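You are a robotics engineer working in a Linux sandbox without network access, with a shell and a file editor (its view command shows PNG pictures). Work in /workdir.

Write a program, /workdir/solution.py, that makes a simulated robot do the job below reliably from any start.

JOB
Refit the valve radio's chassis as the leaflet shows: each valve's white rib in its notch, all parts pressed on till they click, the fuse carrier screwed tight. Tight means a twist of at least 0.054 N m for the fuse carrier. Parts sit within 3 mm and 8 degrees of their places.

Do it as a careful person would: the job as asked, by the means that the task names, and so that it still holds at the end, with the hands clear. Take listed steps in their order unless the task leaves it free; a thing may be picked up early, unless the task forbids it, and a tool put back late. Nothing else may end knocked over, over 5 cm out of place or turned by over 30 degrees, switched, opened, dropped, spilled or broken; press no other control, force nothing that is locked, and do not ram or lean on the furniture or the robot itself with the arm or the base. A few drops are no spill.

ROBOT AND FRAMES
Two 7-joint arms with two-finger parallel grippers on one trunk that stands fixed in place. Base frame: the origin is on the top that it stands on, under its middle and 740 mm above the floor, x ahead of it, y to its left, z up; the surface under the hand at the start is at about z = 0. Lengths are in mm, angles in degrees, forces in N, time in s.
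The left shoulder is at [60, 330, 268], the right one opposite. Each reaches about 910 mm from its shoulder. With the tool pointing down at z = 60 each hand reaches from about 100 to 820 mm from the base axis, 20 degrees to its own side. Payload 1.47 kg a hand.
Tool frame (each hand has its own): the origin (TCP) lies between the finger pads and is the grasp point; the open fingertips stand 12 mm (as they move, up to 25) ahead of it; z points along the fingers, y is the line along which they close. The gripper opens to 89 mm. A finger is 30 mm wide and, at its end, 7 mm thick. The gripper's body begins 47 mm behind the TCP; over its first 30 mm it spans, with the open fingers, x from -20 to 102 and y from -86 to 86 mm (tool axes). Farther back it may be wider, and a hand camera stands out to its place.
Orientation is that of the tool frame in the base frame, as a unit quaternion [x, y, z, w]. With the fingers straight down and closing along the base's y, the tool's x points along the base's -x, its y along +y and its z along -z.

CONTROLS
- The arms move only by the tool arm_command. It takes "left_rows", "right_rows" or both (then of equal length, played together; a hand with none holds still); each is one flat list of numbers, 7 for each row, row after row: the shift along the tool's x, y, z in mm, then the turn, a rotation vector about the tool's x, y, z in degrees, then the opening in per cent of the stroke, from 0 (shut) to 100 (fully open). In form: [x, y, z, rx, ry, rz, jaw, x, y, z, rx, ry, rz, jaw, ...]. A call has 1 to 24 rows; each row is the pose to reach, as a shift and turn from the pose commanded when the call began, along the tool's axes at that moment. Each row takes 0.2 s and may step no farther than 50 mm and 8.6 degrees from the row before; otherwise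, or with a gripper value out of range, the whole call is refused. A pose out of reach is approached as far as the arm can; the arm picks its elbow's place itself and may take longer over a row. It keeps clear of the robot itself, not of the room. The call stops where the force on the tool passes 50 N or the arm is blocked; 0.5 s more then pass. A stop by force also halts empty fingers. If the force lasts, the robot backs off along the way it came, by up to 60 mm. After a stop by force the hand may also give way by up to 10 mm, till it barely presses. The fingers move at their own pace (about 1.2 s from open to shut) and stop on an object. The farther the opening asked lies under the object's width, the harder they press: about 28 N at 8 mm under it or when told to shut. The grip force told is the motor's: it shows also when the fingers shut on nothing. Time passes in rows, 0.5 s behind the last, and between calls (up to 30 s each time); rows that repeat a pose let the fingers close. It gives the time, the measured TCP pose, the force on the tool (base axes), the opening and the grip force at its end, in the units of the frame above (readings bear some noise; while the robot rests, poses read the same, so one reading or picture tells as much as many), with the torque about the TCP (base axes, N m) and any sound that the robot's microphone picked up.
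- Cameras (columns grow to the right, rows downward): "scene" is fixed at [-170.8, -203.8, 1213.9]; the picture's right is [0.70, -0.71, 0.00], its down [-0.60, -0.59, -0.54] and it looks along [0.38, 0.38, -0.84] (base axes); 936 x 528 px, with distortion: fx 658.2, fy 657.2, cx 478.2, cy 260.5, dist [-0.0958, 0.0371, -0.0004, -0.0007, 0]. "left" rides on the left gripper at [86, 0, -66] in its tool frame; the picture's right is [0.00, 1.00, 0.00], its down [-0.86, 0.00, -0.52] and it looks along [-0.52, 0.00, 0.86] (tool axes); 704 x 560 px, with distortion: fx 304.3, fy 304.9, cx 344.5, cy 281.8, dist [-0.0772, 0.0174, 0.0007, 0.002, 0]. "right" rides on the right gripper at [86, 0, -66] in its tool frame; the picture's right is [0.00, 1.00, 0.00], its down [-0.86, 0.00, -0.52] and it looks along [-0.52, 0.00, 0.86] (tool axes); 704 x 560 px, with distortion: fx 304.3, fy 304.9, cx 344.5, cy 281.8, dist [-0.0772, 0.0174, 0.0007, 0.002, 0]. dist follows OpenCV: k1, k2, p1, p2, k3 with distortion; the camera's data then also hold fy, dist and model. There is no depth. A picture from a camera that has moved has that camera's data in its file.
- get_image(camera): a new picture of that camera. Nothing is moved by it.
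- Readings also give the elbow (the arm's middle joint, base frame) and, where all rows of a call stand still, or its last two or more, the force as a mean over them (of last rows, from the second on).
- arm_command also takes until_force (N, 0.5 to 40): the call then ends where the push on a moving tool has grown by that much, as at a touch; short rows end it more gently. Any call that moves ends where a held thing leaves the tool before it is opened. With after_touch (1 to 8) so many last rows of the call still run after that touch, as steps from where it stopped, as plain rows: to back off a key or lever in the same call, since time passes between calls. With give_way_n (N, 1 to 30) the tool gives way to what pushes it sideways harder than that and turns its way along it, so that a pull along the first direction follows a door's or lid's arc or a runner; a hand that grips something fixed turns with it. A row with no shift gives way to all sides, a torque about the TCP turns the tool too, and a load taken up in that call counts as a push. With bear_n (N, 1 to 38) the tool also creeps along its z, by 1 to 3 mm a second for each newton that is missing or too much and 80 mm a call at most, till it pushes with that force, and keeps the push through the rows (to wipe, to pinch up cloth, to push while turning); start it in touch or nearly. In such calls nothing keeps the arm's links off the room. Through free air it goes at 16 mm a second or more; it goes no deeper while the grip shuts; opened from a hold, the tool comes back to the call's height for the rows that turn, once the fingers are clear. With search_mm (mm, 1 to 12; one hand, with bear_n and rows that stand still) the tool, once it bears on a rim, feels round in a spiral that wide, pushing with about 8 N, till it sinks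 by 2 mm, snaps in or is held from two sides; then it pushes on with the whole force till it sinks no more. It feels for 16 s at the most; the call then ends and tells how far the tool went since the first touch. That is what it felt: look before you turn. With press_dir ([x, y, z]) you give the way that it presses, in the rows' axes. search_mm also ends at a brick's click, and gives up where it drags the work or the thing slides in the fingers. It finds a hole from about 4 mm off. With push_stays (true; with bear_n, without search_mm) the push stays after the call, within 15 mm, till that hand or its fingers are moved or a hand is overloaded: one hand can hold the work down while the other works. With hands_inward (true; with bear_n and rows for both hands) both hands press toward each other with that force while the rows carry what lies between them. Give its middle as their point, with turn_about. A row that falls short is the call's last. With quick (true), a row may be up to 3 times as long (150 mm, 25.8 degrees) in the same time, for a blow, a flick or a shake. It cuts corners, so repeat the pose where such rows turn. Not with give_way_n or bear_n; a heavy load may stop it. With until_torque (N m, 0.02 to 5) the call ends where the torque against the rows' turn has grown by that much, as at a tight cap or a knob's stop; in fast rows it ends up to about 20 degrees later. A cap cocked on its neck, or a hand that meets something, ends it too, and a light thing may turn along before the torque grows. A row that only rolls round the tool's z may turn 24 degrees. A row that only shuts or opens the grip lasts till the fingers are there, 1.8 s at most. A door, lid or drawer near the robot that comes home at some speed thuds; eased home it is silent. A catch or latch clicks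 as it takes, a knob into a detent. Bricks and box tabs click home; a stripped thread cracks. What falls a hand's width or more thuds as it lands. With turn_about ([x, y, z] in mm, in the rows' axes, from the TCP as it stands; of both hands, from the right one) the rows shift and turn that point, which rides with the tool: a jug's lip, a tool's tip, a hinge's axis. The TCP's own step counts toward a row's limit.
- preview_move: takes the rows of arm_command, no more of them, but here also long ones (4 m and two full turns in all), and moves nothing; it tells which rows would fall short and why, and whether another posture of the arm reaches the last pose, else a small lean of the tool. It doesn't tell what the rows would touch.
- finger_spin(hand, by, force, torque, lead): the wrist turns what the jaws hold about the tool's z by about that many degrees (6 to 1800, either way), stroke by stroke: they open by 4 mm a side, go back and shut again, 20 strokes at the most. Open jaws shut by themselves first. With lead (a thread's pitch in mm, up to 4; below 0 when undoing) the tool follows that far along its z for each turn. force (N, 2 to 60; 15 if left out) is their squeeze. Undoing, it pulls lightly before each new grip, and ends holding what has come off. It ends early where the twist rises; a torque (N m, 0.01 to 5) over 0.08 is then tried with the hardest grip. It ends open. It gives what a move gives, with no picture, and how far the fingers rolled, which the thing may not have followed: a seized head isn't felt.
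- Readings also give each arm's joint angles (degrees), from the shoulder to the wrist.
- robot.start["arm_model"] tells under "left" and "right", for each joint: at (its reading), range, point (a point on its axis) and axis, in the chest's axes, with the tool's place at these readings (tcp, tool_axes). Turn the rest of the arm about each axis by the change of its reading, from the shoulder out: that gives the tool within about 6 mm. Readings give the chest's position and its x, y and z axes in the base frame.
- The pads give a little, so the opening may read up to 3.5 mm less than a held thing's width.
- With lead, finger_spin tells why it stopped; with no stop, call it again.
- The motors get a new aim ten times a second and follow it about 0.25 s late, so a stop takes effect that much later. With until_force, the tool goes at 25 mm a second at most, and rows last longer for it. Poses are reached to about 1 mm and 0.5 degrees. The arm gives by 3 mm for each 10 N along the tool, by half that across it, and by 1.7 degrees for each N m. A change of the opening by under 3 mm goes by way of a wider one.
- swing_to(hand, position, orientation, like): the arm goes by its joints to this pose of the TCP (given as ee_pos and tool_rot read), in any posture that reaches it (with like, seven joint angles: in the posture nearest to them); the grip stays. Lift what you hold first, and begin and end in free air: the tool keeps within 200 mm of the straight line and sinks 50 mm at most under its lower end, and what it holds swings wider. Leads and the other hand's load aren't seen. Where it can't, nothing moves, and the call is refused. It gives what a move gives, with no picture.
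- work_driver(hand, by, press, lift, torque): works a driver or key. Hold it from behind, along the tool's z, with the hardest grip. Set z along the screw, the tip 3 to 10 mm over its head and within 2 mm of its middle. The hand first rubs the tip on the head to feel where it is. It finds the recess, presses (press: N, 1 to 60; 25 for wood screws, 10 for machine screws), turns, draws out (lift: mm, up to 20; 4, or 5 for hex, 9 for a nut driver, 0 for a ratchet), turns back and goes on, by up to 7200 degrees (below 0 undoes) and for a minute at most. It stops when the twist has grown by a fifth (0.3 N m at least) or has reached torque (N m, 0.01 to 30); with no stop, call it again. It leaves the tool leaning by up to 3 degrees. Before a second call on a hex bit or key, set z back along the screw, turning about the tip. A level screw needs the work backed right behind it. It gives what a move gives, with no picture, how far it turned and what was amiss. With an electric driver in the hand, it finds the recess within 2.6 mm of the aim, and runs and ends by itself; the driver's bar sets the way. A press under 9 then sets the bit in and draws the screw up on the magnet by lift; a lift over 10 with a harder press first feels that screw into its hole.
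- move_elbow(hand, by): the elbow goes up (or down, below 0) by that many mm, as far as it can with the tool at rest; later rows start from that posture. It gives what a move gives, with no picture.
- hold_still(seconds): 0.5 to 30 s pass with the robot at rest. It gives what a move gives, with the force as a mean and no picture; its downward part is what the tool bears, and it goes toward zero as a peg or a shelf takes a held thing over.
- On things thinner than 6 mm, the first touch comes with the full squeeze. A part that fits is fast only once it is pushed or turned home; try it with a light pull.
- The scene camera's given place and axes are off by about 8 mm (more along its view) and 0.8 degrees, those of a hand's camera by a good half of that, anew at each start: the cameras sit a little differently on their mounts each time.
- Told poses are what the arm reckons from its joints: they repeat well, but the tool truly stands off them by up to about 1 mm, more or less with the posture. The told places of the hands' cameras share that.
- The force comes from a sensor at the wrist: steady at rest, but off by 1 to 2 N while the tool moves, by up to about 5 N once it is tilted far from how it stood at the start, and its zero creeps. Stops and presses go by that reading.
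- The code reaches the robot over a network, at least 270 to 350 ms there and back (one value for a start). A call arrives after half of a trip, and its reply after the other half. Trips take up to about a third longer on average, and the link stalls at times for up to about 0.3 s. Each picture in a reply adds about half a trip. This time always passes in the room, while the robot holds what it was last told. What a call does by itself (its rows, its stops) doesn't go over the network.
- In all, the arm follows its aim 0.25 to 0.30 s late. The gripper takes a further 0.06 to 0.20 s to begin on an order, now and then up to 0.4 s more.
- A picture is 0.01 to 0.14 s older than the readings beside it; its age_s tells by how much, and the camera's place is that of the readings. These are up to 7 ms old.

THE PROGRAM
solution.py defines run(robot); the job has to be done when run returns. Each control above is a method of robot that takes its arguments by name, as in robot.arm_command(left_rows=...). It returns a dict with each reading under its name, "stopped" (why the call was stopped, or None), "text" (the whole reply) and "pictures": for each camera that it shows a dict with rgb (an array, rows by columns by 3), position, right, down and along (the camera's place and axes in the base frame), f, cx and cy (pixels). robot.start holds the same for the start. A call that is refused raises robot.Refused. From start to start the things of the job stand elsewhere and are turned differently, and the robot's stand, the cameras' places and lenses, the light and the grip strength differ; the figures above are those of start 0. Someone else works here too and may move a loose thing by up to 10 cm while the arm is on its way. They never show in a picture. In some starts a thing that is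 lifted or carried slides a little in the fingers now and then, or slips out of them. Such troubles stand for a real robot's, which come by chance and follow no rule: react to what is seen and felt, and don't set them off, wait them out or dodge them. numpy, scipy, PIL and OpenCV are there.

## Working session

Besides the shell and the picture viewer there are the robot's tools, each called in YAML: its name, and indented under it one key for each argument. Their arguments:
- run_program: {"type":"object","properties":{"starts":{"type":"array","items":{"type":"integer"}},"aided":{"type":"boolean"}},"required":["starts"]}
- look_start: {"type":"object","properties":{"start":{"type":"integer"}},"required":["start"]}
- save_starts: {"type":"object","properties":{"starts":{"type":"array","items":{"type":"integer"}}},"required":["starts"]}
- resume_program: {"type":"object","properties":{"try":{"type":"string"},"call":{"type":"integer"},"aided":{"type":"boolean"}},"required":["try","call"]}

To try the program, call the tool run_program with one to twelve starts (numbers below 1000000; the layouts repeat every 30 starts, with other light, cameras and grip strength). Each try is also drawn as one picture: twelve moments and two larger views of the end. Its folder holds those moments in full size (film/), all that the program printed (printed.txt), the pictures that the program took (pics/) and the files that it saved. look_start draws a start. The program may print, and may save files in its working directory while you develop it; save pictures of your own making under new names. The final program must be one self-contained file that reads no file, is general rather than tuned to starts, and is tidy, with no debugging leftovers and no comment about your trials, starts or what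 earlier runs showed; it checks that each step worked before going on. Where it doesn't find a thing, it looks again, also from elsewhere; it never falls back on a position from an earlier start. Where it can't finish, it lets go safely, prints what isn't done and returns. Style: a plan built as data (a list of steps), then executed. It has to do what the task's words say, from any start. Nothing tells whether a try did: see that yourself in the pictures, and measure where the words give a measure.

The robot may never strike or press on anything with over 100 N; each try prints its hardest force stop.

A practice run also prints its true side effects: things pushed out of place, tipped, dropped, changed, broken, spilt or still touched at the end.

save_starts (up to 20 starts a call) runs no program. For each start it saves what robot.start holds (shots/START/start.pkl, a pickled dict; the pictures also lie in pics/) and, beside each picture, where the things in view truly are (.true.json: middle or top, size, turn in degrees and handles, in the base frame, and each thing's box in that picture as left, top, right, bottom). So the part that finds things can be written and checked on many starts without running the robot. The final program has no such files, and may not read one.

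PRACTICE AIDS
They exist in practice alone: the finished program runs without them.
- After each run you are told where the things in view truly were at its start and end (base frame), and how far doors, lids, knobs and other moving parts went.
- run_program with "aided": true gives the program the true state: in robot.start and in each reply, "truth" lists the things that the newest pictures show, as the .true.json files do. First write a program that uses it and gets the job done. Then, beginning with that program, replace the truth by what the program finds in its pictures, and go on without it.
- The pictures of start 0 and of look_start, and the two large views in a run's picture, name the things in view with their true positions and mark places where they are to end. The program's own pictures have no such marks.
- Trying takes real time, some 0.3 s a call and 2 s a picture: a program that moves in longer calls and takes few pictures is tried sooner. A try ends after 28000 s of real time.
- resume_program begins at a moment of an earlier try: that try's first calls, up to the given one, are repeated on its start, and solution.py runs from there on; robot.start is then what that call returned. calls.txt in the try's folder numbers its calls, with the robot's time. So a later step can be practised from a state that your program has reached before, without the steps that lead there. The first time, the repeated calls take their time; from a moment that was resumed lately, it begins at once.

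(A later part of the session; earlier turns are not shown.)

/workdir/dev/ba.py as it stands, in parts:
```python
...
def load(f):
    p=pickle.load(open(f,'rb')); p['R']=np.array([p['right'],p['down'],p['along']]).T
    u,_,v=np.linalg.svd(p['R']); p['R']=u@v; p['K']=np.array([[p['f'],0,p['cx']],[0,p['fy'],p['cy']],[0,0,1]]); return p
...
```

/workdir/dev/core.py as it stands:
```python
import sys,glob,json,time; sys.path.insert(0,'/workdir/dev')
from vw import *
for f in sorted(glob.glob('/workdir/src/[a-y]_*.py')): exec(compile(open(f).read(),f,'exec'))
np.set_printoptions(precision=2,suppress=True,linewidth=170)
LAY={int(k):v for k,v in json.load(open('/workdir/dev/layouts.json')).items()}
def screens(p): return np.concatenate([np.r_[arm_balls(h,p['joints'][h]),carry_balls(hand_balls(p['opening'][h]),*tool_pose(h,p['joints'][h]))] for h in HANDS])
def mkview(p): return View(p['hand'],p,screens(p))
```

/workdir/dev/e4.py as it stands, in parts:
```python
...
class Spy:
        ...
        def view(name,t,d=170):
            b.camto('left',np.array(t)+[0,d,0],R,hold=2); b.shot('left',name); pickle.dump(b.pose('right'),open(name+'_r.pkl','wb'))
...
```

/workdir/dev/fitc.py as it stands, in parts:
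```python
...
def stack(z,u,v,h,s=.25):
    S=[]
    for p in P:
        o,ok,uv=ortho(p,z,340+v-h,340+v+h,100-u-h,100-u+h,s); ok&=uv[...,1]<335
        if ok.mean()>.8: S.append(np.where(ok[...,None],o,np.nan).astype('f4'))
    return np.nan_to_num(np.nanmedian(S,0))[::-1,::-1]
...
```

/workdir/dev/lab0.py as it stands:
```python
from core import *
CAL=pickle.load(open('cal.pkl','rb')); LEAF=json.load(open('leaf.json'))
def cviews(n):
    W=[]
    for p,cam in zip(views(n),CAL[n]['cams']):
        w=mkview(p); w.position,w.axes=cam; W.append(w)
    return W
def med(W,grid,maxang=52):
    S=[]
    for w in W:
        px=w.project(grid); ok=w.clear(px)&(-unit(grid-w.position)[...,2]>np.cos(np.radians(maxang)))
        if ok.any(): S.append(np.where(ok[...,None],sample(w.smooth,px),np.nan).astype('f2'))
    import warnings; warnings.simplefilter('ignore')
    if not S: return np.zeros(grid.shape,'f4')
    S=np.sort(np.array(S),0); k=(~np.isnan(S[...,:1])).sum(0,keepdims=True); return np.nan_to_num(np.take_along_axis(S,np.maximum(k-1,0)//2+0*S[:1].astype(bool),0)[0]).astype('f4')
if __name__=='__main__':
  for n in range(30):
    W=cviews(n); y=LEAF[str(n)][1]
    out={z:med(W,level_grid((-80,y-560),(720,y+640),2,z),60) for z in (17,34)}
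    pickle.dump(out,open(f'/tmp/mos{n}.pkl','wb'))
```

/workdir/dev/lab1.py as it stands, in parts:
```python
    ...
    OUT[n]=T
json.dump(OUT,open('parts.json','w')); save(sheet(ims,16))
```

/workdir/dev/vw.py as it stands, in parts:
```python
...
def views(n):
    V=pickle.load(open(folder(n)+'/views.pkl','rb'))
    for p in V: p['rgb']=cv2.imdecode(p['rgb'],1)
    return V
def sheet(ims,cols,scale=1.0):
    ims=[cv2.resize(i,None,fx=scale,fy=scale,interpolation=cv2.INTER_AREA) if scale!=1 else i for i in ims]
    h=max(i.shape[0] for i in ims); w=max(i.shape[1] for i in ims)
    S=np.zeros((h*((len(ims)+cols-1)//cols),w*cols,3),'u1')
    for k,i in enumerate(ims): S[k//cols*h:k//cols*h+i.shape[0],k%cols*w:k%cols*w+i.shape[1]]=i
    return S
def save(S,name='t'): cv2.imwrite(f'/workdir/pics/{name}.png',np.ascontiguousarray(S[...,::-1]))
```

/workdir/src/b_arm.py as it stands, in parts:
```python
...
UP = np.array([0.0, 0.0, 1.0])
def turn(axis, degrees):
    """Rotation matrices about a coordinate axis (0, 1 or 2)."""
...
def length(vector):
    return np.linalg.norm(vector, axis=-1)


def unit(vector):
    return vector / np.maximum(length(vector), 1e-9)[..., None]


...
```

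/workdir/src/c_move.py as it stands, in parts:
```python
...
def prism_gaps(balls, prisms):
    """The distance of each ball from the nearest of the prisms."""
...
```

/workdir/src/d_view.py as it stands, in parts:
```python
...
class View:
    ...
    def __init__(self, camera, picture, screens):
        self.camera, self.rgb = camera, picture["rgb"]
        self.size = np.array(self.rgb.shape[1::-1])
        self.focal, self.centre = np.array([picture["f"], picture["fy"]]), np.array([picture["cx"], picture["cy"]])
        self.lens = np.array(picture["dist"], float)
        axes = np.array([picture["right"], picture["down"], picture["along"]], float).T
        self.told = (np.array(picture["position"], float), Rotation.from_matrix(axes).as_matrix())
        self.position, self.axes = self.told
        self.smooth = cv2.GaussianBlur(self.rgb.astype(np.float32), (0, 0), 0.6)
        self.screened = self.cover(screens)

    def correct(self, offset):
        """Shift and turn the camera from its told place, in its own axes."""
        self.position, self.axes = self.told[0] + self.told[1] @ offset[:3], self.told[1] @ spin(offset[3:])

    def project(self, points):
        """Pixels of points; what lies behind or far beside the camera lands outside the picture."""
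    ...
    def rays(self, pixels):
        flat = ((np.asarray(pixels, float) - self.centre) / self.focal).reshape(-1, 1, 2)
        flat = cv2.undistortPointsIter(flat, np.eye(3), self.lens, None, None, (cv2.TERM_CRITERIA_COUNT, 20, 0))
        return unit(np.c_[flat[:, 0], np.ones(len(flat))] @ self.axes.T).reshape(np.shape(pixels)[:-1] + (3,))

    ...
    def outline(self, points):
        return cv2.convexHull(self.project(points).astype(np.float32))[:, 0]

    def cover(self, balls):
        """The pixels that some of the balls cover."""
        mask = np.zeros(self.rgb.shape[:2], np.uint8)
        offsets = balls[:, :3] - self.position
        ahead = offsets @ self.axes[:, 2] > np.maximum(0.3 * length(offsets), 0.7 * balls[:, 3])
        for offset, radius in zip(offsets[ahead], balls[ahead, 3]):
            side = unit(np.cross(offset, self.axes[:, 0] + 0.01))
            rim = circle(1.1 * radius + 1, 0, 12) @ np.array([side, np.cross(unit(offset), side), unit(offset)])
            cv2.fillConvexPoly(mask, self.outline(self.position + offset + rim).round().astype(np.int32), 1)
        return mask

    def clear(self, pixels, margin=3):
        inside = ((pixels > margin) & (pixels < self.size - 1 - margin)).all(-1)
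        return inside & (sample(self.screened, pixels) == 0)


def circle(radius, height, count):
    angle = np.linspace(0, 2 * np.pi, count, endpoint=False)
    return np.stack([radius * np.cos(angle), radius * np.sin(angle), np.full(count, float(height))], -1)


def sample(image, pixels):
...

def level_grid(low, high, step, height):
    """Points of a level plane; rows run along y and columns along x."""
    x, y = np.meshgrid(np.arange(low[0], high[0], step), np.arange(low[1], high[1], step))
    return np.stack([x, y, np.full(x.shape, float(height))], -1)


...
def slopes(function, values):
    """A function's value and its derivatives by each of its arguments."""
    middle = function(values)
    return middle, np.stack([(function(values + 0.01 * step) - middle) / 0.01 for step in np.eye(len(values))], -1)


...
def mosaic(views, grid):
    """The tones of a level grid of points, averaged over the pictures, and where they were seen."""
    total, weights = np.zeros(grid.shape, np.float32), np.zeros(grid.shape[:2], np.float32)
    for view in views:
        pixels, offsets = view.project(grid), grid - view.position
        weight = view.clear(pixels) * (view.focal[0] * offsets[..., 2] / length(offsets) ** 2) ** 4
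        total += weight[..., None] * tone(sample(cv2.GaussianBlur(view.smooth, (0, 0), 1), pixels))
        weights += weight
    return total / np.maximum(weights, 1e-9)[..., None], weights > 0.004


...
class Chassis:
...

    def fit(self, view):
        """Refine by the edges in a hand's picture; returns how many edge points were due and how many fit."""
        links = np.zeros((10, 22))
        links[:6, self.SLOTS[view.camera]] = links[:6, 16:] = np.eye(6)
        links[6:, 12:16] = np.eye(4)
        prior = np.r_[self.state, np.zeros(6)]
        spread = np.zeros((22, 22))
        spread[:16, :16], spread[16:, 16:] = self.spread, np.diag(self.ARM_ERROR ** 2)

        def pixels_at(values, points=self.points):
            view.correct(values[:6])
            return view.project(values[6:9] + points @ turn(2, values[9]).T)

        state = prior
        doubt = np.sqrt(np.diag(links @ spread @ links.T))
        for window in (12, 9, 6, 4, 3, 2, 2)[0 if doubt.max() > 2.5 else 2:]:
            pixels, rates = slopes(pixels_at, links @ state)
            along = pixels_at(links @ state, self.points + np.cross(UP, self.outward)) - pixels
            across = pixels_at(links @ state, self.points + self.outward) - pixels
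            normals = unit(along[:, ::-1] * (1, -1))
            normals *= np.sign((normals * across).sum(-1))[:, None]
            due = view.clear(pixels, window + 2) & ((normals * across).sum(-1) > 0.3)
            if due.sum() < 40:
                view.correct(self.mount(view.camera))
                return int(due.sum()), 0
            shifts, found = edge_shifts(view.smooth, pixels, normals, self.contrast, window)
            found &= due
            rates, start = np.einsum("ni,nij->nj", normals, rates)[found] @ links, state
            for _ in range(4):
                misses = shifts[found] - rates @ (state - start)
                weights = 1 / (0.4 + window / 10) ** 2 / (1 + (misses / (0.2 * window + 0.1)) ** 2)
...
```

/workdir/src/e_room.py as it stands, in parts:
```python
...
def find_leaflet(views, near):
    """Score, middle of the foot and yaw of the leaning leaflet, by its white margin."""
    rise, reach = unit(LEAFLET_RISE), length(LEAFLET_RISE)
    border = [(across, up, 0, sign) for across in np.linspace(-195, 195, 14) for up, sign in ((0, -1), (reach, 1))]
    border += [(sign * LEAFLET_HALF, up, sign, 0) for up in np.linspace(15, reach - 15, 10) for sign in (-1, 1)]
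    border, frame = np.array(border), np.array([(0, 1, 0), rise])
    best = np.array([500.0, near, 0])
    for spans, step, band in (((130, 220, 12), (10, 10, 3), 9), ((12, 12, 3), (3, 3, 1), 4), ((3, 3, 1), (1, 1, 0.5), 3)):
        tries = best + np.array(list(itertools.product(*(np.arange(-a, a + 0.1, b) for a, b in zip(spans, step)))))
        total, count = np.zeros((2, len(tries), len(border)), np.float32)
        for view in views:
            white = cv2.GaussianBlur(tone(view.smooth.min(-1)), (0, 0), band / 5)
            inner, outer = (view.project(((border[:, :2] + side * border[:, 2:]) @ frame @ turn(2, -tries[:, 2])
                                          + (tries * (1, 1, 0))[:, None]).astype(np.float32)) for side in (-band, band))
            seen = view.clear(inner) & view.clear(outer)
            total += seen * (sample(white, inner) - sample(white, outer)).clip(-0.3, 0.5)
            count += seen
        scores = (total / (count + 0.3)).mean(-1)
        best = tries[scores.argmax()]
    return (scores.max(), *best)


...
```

View /workdir/pics/t.png

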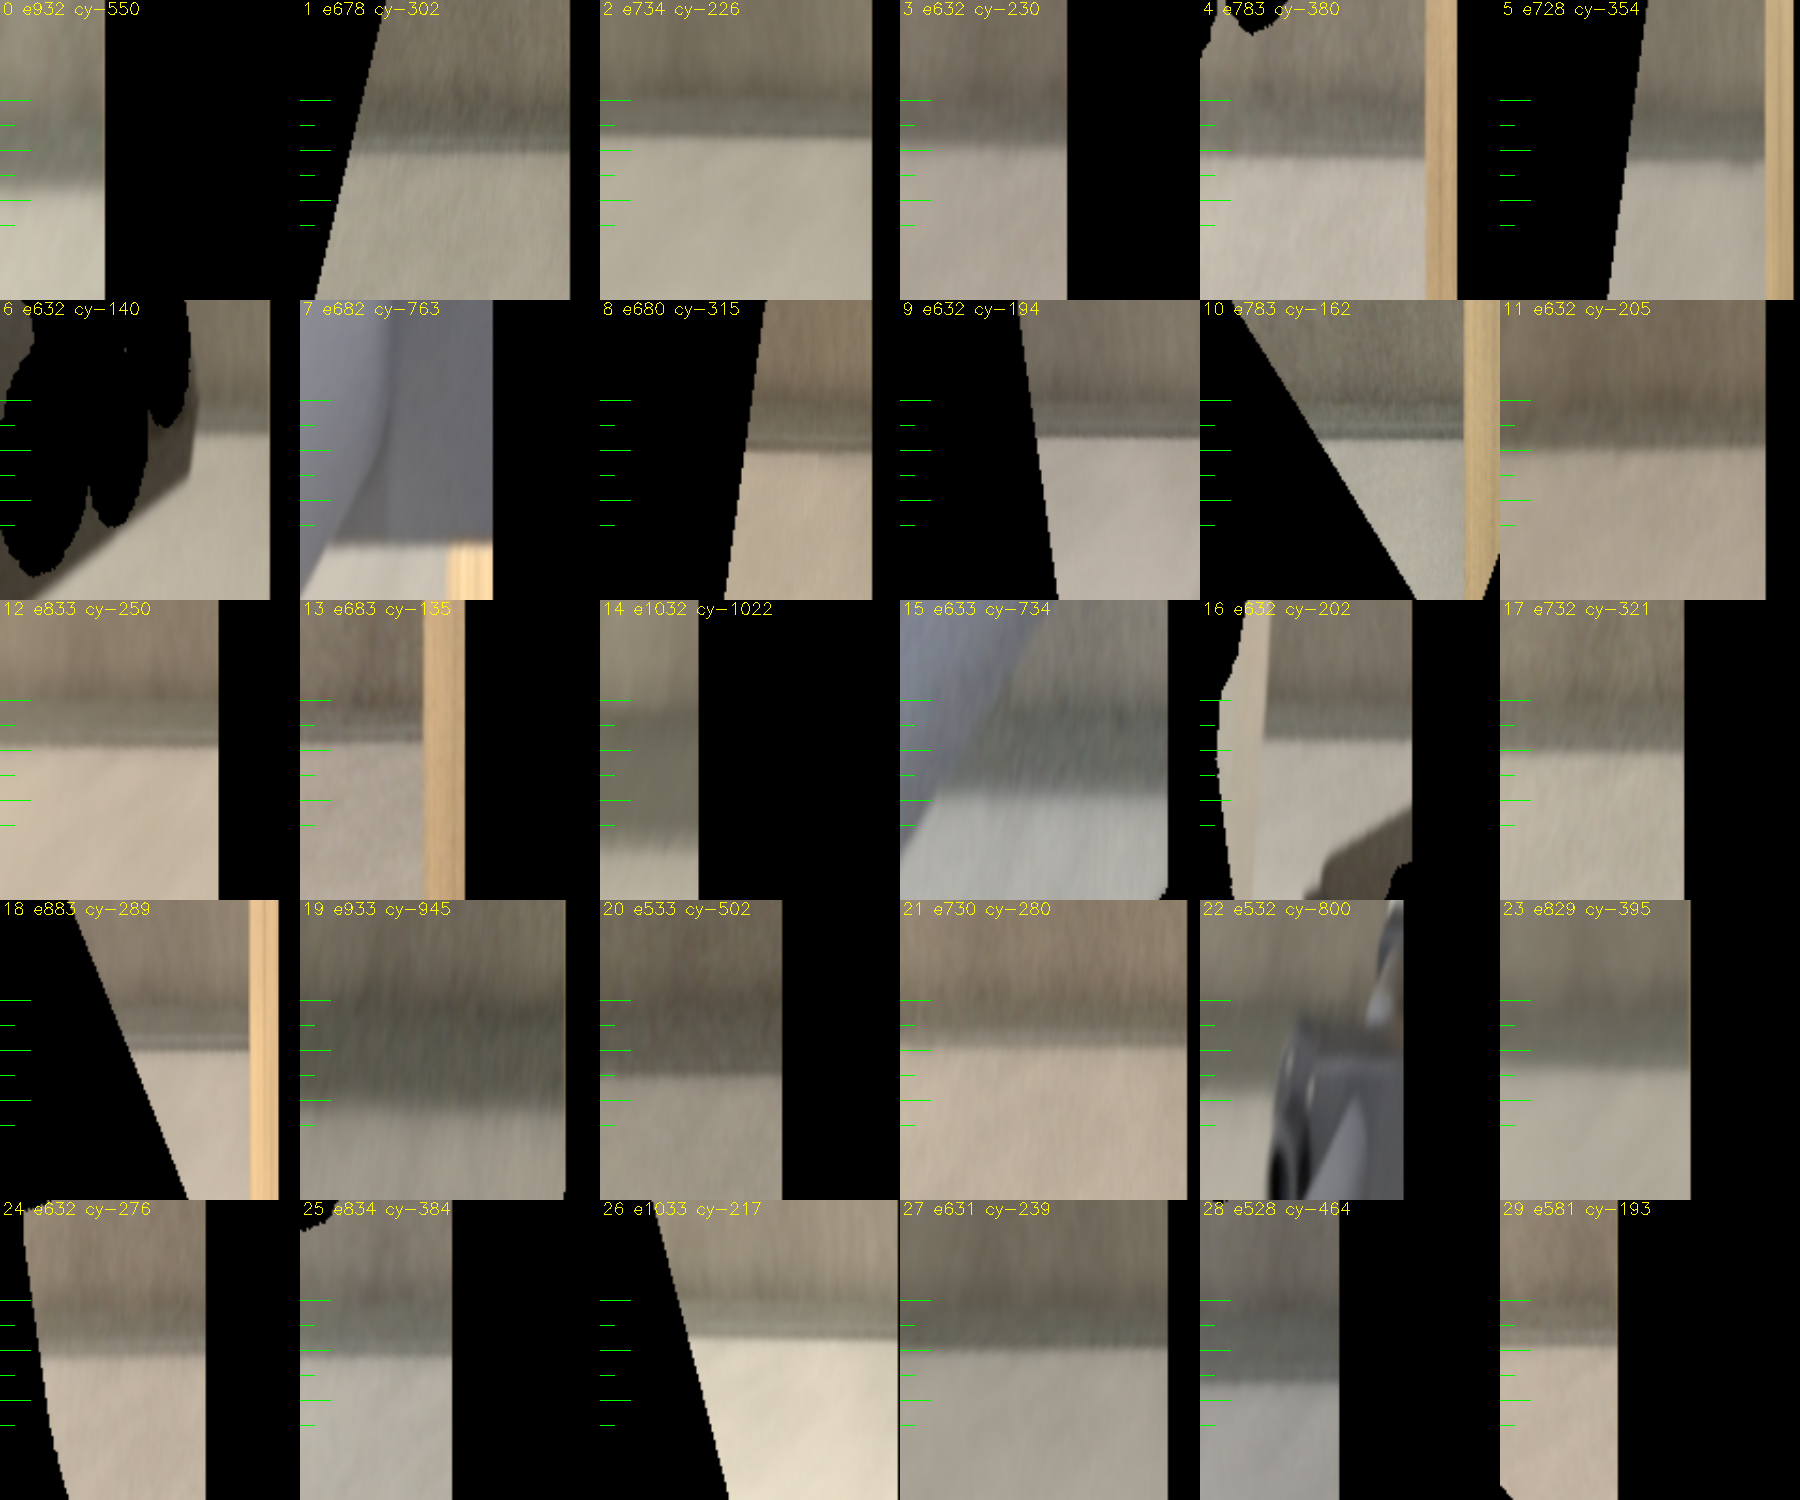

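```bash
cd /workdir; cat > src/f_kinds.py <<'E'

# ---------------------------------------------------------------- the parts

@dataclass(frozen=True)
class Kind:
    """A kind of part in its own frame: z up from its foot, x toward its rib or across a flat side."""
    name: str
    profile: tuple          # pairs of height and radius; for a box, of height and half size along x
    floor: float = 0.0      # the fingertips stay above this height
    entry: float = 0.0      # how far above its seat it may first touch
    breadth: float = 0.0    # a box's half size along y
    symmetry: int = 0       # how many turns about z look alike; 0 for a round part

    @property
    def height(self):
        return self.profile[-1][0]

    @property
    def radius(self):
        return max(radius for _, radius in self.profile)

    def rings(self, count=24):
        """Its surface as level rings of points."""
        if not self.breadth:
            return np.array([circle(radius, height, count) for height, radius in self.profile])
        square = circle(1, 0, count)
        square /= abs(square).max(-1, keepdims=True)
        return np.array([square * (radius, self.breadth, 0) + height * UP for height, radius in self.profile])

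    def balls(self):
        radius = math.hypot(self.radius, self.breadth)
        count = math.ceil(self.height / radius)
        return np.array([(0, 0, z, 1.1 * radius) for z in (np.arange(count) + 0.5) * self.height / count])


VALVE_BASE = ((0, 12.3), (19.9, 12.3))
SMALL_VALVE = VALVE_BASE + ((20, 13), (26, 14.5), (54, 14.5), (65, 8.5), (68, 3.6), (76, 3.4))
KNOB = Kind("brown knob", ((0, 14), (17.5, 14), (20, 11.5)), 5, 13)
COILS = [Kind(colour + " coil", ((0, 10.5), (36, 10.5)), 14, 19) for colour in ("purple", "yellow", "green")]
LINK = Kind("white voltage link", ((0, 7), (24, 7)), 11, 9, 12, 2)
FUSE = Kind("fuse carrier", ((0, 4.5), (13.9, 4.5), (14, 9.5), (26.5, 9.5), (28, 8)), 15, 10)
CAPACITOR = Kind("orange capacitor", ((0, 12.5), (58, 12.5)), 24, 13)
FILTER = Kind("square filter can", ((0, 15.5), (52, 15.5)), 18, 41, 15.5, 4)
BLUE, GOLD, RED = (Kind(colour + " valve", SMALL_VALVE, 28, 11, 0, 1) for colour in ("blue", "gold", "red"))
SILVER = Kind("silver valve", VALVE_BASE + ((20, 14), (26, 16.5), (74, 16.5), (85, 11), (92, 2)), 36, 11, 0, 1)
BLACK = Kind("black valve", VALVE_BASE + ((20, 13), (54, 20.5), (62, 20.5), (74, 14), (86, 13), (93, 8), (96, 1)), 46, 11, 0, 1)
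CAN = Kind("screening can", ((0, 19.5), (64, 19.5)), 36, 77)
BLOCK = Kind("wooden block", ((0, 22), (12, 22)), breadth=22, symmetry=4)
KINDS = [KNOB, *COILS, LINK, FUSE, CAPACITOR, FILTER, BLUE, GOLD, RED, SILVER, BLACK, CAN, BLOCK]
E
cd dev; cat > t5.py <<'E'
from lab0 import *
PARTS=json.load(open('parts.json'))
def kind_of(name):
    name=name.replace(' wave','').replace('block','wooden block')
    return [k for k in KINDS if k.name==name][0]
if __name__=='__main__':
  best={}
  for n in range(30):
    for w in cviews(n):
        for t in PARTS[str(n)]:
            if t['tilt']: continue
            k=kind_of(t['name']); c=np.array(t['centre']); d=c-w.position; ang=np.degrees(np.arccos(-unit(d)[2])); px=w.project(np.array([c,c*[1,1,0],c*[1,1,2]]))
            if not 52<ang<62 or not w.clear(px,30).all() or length(d)>520 or k.breadth: continue
            side=unit(np.cross(d,UP)); up=np.cross(side,unit(d)); a,b=np.meshgrid(np.arange(-26,26,.16),np.arange(50,-50,-.16))
            im=cv2.remap(w.rgb,w.project(c+a[...,None]*side+b[...,None]*up).astype('f4'),None,cv2.INTER_CUBIC)
            r=k.rings(48)+c*[1,1,0]-w.position; q=w.position+r*(length(d)/(r@unit(d)))[...,None]-c; P=np.stack([(q@side+26)/.16,(50-q@up)/.16],-1)
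            best.setdefault(k.name.replace('blue','red').replace('gold','red').replace('green','purple'),[]).append((length(d),im,P))
  ims=[]
  for name,L in best.items():
    if name=='yellow coil': continue
    L.sort(key=lambda e:e[0]); L=L[:9]; im=(255*(np.median([e[1] for e in L],0)/190).clip(0,1)**.75).astype('u1'); P=np.mean([e[2] for e in L],0); m=np.zeros(im.shape[:2],'u1')
    for a,b in zip(P,P[1:]): cv2.fillConvexPoly(m,cv2.convexHull(np.r_[a,b].round().astype('i4')),1)
    cs=cv2.findContours(m,0,1)[0][0][:,0]; im[cs[::3,1],cs[::3,0]]=(0,255,0); ims.append(im)
  save(sheet(ims,4,1.3))
E
python3 t5.py
```

```text
(no output)
```

View /workdir/pics/t.png

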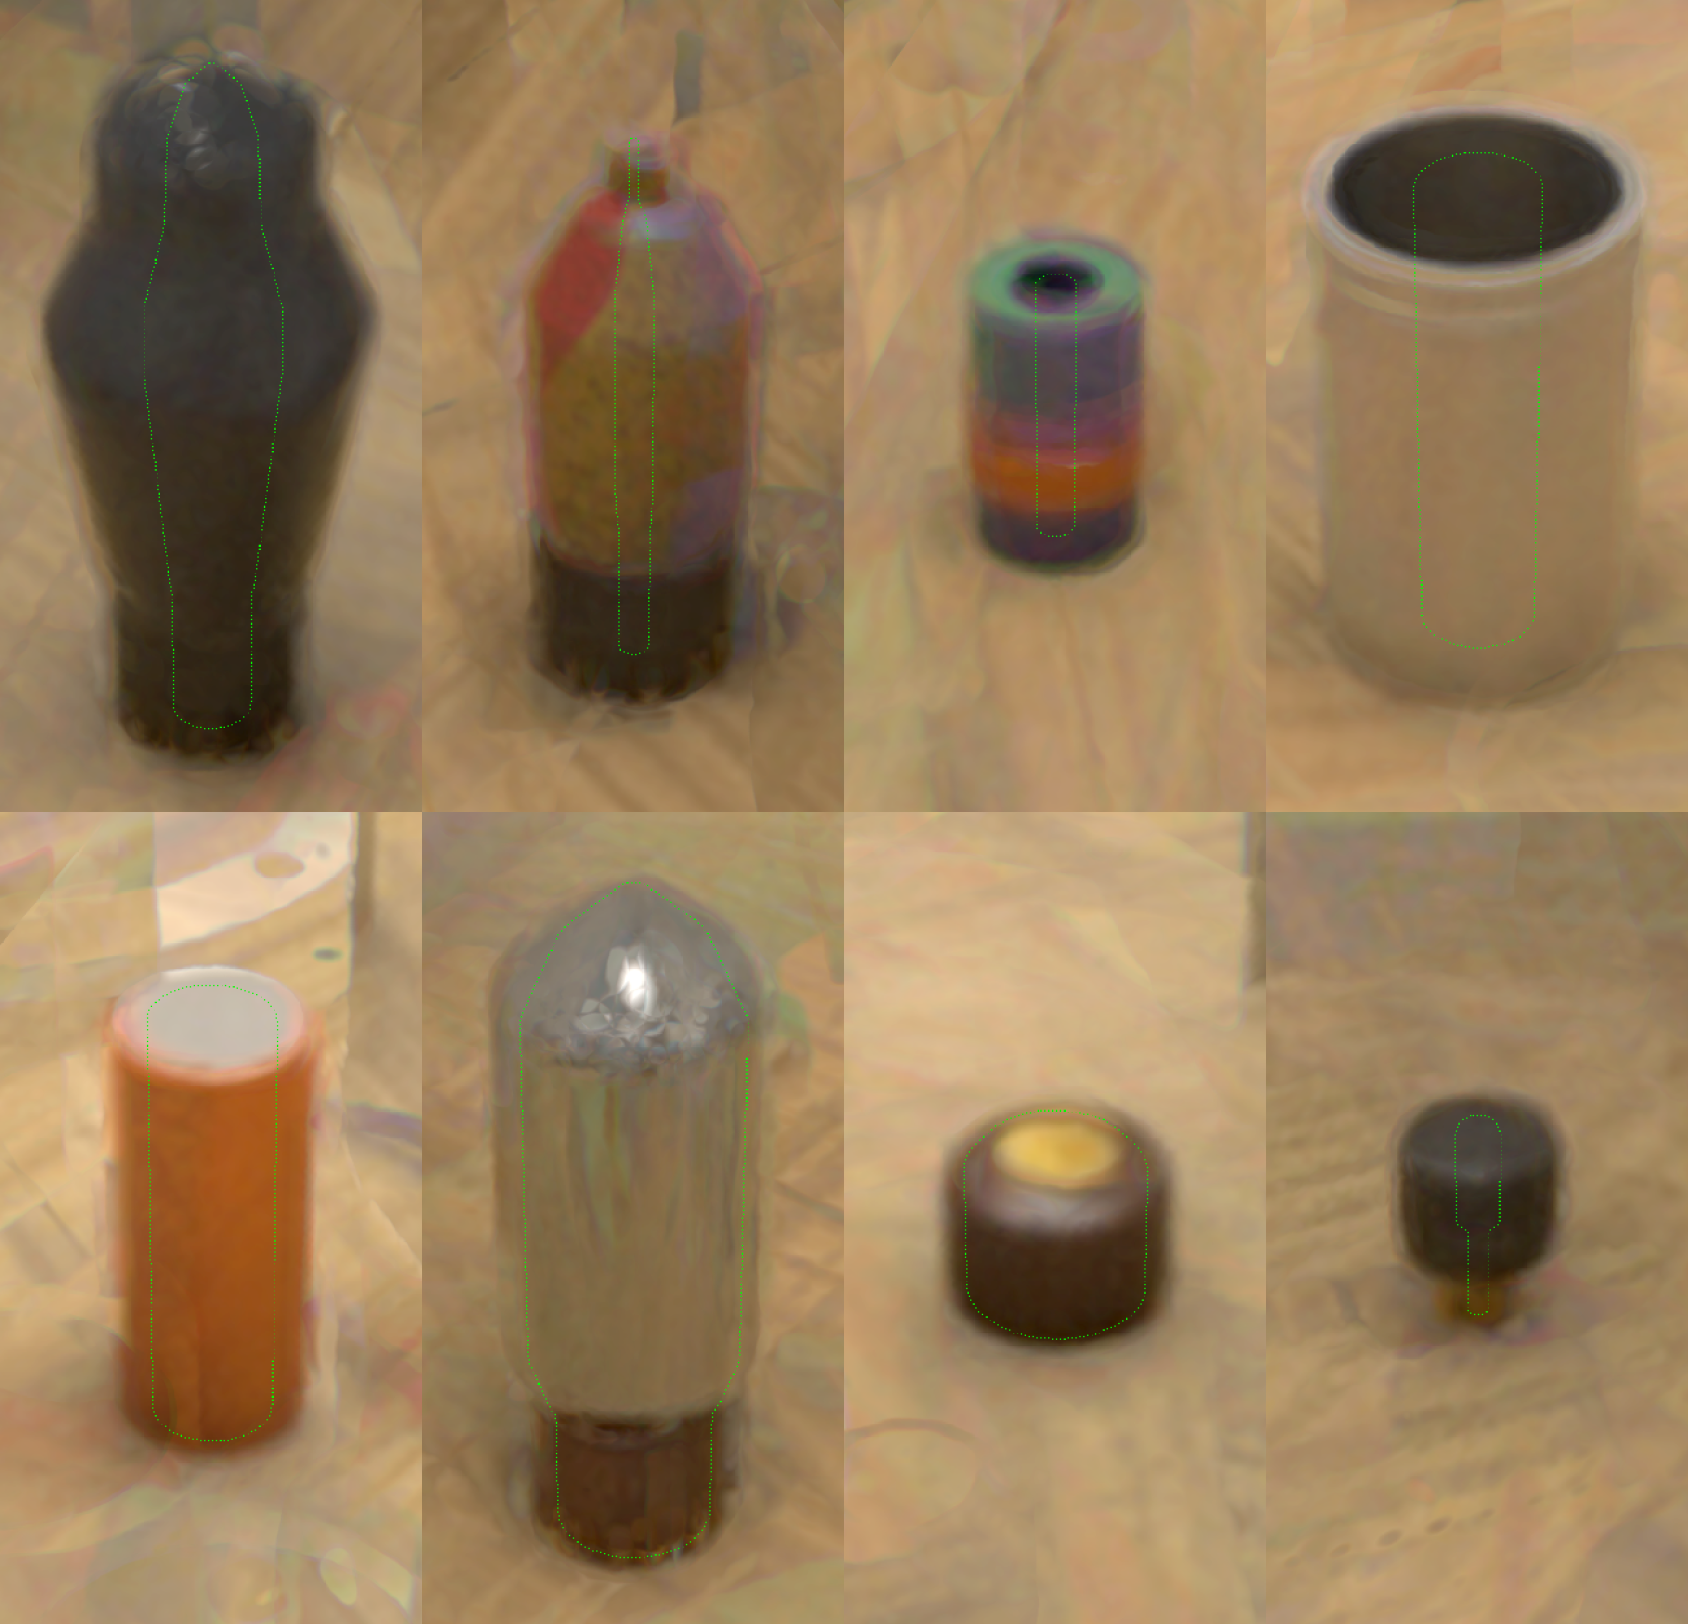

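```bash
cd /workdir/dev; sed -i 's/r=k.rings(48)+c/r=k.rings(48)@turn(2,bearing(d)).T+c/; s/sheet(ims,4,1.3)/sheet(ims,4,1.0)/' t5.py; python3 t5.py
```

```text
(no output)
```

View /workdir/pics/t.png

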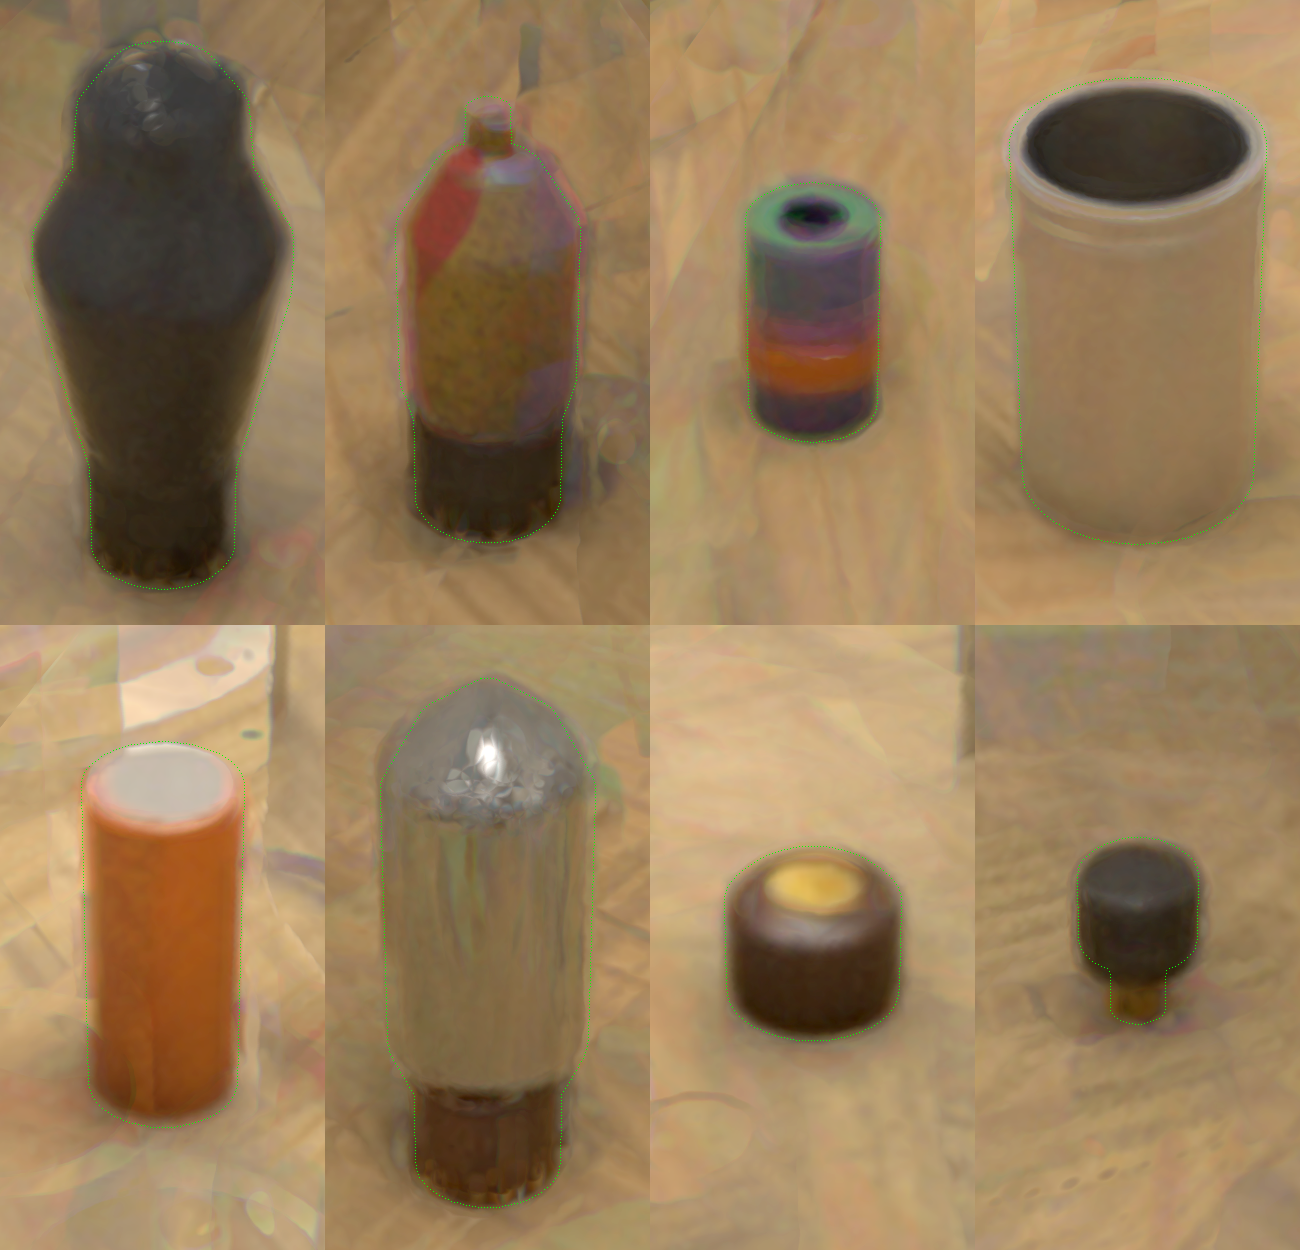

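```bash
cd /workdir; python3 - <<'E'
s=open('src/f_kinds.py').read()
s=s.replace("((0, 4.5), (13.9, 4.5), (14, 9.5), (26.5, 9.5), (28, 8)), 15, 10","((0, 4.5), (11.9, 4.5), (12, 9.5), (26.5, 9.5), (28, 8)), 14, 10")
s=s.replace("(26, 14.5), (54, 14.5)","(26, 14.3), (54, 14.3)").replace("(54, 20.5), (62, 20.5), (74, 14), (86, 13), (93, 8)","(57, 20.5), (61, 20.5), (74, 13.6), (86, 13), (93, 8.5)").replace("((0, 12.5), (58, 12.5))","((0, 12.3), (56.5, 12.3), (58, 11))")
open('src/f_kinds.py','w').write(s)
s=open('src/d_view.py').read()
a=s.index("    def cover(self, balls):"); b=s.index("def circle(")
s=s[:a]+'''    def cover(self, balls):
        """For each pixel, the distance of the nearest ball that covers it."""
        depth = np.full(self.rgb.shape[:2], np.inf, np.float32)
        offsets = balls[:, :3] - self.position
        ahead = offsets @ self.axes[:, 2] > np.maximum(0.3 * length(offsets), 0.7 * balls[:, 3])
        for i in sorted(np.flatnonzero(ahead), key=lambda i: -length(offsets[i])):
            sight = unit(offsets[i])
            side = unit(np.cross(sight, self.axes[:, 0] + 0.01))
            rim = balls[i, :3] + circle(1.1 * balls[i, 3] + 1, 0, 12) @ np.array([side, np.cross(sight, side), sight])
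            cv2.fillConvexPoly(depth, self.outline(rim).round().astype(np.int32), float(length(offsets[i])))
        return depth

    def sees(self, points, margin=3):
        """Which points lie in the picture with none of the robot before them, and their pixels."""
        pixels = self.project(points)
        inside = ((pixels > margin) & (pixels < self.size - 1 - margin)).all(-1)
        column, row = np.moveaxis(pixels.round().clip(0, self.size - 1).astype(int), -1, 0)
        return inside & (self.robot_depth[row, column] > length(points - self.position)), pixels


'''+s[b:]
s=s.replace("        self.screened = self.cover(screens)\n","        self.robot_depth = self.cover(screens)\n")
s=s.replace("""        pixels, offsets = view.project(grid), grid - view.position
        weight = view.clear(pixels) *""","""        (seen, pixels), offsets = view.sees(grid), grid - view.position
        weight = seen *""")
s=s.replace("""        def pixels_at(values, points=self.points):
            view.correct(values[:6])
            return view.project(values[6:9] + points @ turn(2, values[9]).T)
""","""        def placed(values, points=self.points):
            view.correct(values[:6])
            return values[6:9] + points @ turn(2, values[9]).T
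""")
s=s.replace("""            pixels, rates = slopes(pixels_at, links @ state)
            along = pixels_at(links @ state, self.points + np.cross(UP, self.outward)) - pixels
            across = pixels_at(links @ state, self.points + self.outward) - pixels
""","""            pixels, rates = slopes(lambda values: view.project(placed(values)), links @ state)
            along, across = (view.project(placed(links @ state, self.points + step)) - pixels
                             for step in (np.cross(UP, self.outward), self.outward))
""")
s=s.replace("            due = view.clear(pixels, window + 2) & ((normals * across).sum(-1) > 0.3)\n","            points = placed(links @ state)\n            due = (view.sees(points, window + 2)[0] & ((normals * across).sum(-1) > 0.3)\n                   & ~hidden(view.position, points, mounted))\n")
s=s.replace("def fit(self, view):","def fit(self, view, mounted):")
s=s.replace("def level_grid(",'''def hidden(eye, points, prisms):
    """Which points some of the prisms hide from an eye."""
    offsets = eye - points
    steps = np.minimum(np.arange(6, 160, 11.0), length(offsets)[..., None] - 1)[..., None]
    way = points[..., None, :] + steps * unit(offsets)[..., None, :]
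    return (prism_gaps(np.concatenate([way, 0 * steps], -1), prisms) < -0.5).any(-1)


def level_grid(''')
open('src/d_view.py','w').write(s)
s=open('src/e_room.py').read()
a=s.index("            inner, outer = (view"); b=s.index("            total += seen")
s=s[:a]+'''            (seen, inner), (also, outer) = (
                view.sees((border[:, :2] + side * border[:, 2:]) @ frame @ turn(2, -tries[:, 2])
                          + (tries * (1, 1, 0))[:, None]) for side in (-band, band))
            seen &= also
'''+s[b:]
open('src/e_room.py','w').write(s)
E
cat > dev/labels.py <<'E'
from lab0 import *
import os
ROOM=json.load(open('/workdir/dev/room.json')); PARTS=json.load(open('/workdir/dev/parts.json'))
def kind_of(name):
    name=name.replace(' wave','')
    return [k for k in KINDS if k.name.endswith(name)][0]
def truth_pose(t):
    k=kind_of(t['name']); c=np.array(t['centre'],float)
    A=turn(2,t['yaw']-(90 if k.symmetry==1 else 0))
    return k,c-A[:,2]*k.height/2,A
def box_hit(eye,P,c,yaw,lo,hi):
    R=turn(2,yaw); o=(eye-c)@R; d=(P-eye)@R; d[abs(d)<1e-9]=1e-9; a=(np.array(lo)-o)/d; b=(np.array(hi)-o)/d
    tn=np.minimum(a,b).max(-1); tf=np.maximum(a,b).min(-1); return (tn<tf)&(tn<1-1.5/length(d))&(tf>0)
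def render(w,things,chs,leaf,balls):
    """things: (kind,foot,axes,hide_below). labels: class, height, ignore"""
    H,Wd=w.rgb.shape[:2]; cls=np.zeros((H,Wd),'u1'); hgt=np.zeros((H,Wd),'u1'); ign=np.zeros((H,Wd),'u1'); zb=np.full((H,Wd),1e9,'f4'); cen=[]
    for k,foot,A,*rest in things:
        R=k.rings(32)@A.T+foot; loc=(R.reshape(-1,3)-w.position)@w.axes
        if (loc[:,2]<.35*length(loc)).any(): continue
        px=w.project(R); lo=np.maximum(px.min((0,1)).astype(int)-1,0); hi=np.minimum(px.max((0,1)).astype(int)+2,(Wd,H))
        if (hi<=lo).any(): continue
        m=np.zeros(((hi-lo)[::-1]*4),'u1'); q=((px-lo+.5)*4-.5)*16
        for a,b in zip(q,q[1:]): cv2.fillConvexPoly(m,cv2.convexHull(np.r_[a,b].round().astype('i4')),255,8,4)
        m=cv2.resize(m,None,fx=.25,fy=.25,interpolation=cv2.INTER_AREA)>150; r,c=np.nonzero(m)
        if not len(r): continue
        r+=lo[1]; c+=lo[0]; d=w.rays(np.c_[c,r]); mid=foot+A[:,2]*k.height/2; rad=np.hypot(k.height/2,np.hypot(k.radius,k.breadth))+1
        ts=(length(mid-w.position)+np.arange(-rad,rad,1.)).astype('f4'); X=((w.position-foot)@A).astype('f4')+(d@A).astype('f4')[:,None]*ts[:,None]
        pz,pr=np.array(k.profile).T; rr=np.interp(X[...,2],pz,pr)
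        out=np.maximum(abs(X[...,0])-rr,abs(X[...,1])-k.breadth) if k.breadth else np.hypot(X[...,0],X[...,1])-rr
        out=np.maximum(out,abs(X[...,2]-k.height/2)-k.height/2); i=(out<=np.maximum(out.min(1,keepdims=True),0)).argmax(1); t=ts[i]; z=X[np.arange(len(i)),i,2]; P=w.position+d*t[:,None]
        occ=box_hit(w.position,P,chs[:3],chs[3],(-174.5,-107,0),(174.5,107,44.5))|box_hit(w.position,P,chs[:3],chs[3],(89,51,0),(167,101,81))|box_hit(w.position,P,np.zeros(3),0,(-110,-30,88),(70,30,105))
        if rest and rest[0]: occ|=rest[0](P,z)
        L=turn(2,leaf[2]); o=(w.position-[leaf[0],leaf[1],0])@L; e=(P-w.position)@L; nrm=np.array([267,0,-152.]); s=-(o@nrm)/(e@nrm); Q=o+e*s[:,None]; occ|=(s>0)&(s<1)&(abs(Q[:,1])<210)&(Q[:,2]>0)&(Q[:,2]<267)
        may=box_hit(w.position,P,np.array([leaf[0],leaf[1],0]),leaf[2],(100,-200,0),(200,200,170))
        B=balls[:,:3]-w.position; al=d@B.T; ds=np.sqrt(np.maximum((B*B).sum(1)-al**2,0)); front=(al>balls[:,3])&(al<t[:,None]); big=balls[:,3]>16
        occ|=(front&(ds<balls[:,3]-np.where(big,12,.5))).any(1); may|=(front&(ds<balls[:,3]+np.where(big,6,2))).any(1)
        ok=~occ&(t<zb[r,c]); r,c=r[ok],c[ok]; zb[r,c]=t[ok]; cls[r,c]=KINDS.index(k)+1; hgt[r,c]=(z[ok]/k.height).clip(0,1)*255; ign[r,c]=may[ok]|(length(mid-w.position)>3*w.focal[0])
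        if (~ign[r,c].astype(bool)).sum()>30: cen.append((c.mean(),r.mean(),KINDS.index(k)))
    return np.dstack([cls,hgt,ign]),cen
MASTB=np.array([(0,0,25,48)]+[(-5-.23*(z-105),0,z,17.1) for z in range(60,800,14)],float)
def pack(w,lab,cen,n): return dict(jpg=cv2.imencode('.jpg',w.rgb[...,::-1],[1,96,cv2.IMWRITE_JPEG_SAMPLING_FACTOR,cv2.IMWRITE_JPEG_SAMPLING_FACTOR_444])[1],lab=cv2.imencode('.png',lab)[1],cen=cen,n=n)
def overlay(rgb,lab):
    im=(rgb*1.3).clip(0,255).astype('u1'); e=cv2.morphologyEx(lab[...,0],cv2.MORPH_GRADIENT,np.ones((2,2)))>0; im[e]=(0,255,0); im[lab[...,2]>0]=(255,0,255); return im
def static_things(n):
    T=[]
    for t in PARTS[str(n)]:
        if t['tilt']: k=kind_of(t['name']); A=turn(2,t['yaw']-90)@turn(1,90); T.append((k,np.array(t['centre'])-A[:,2]*k.height/2,A))
        else: T.append(truth_pose(t))
    return T
if __name__=='__main__':
    D=[]; os.makedirs('/workdir/data',exist_ok=True)
    for n in map(int,sys.argv[1:]):
        T=static_things(n); ims=[]
        for w,p in zip(cviews(n),views(n)):
            lab,cen=render(w,T,CAL[n]['state'][12:],ROOM[str(n)]['leaf'],np.r_[screens(p),MASTB]); D.append(pack(w,lab,cen,n)); ims.append(overlay(w.rgb,lab))
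        pickle.dump(D,open(f'/workdir/data/s{n}.pkl','wb')); D=[]
    save(sheet([ims[i] for i in (0,2,5,9,15,-1)],3,.95))
E
cd dev; time python3 labels.py 1
```

```text
real	0m4.323s
user	0m6.716s
sys	0m0.568s
```

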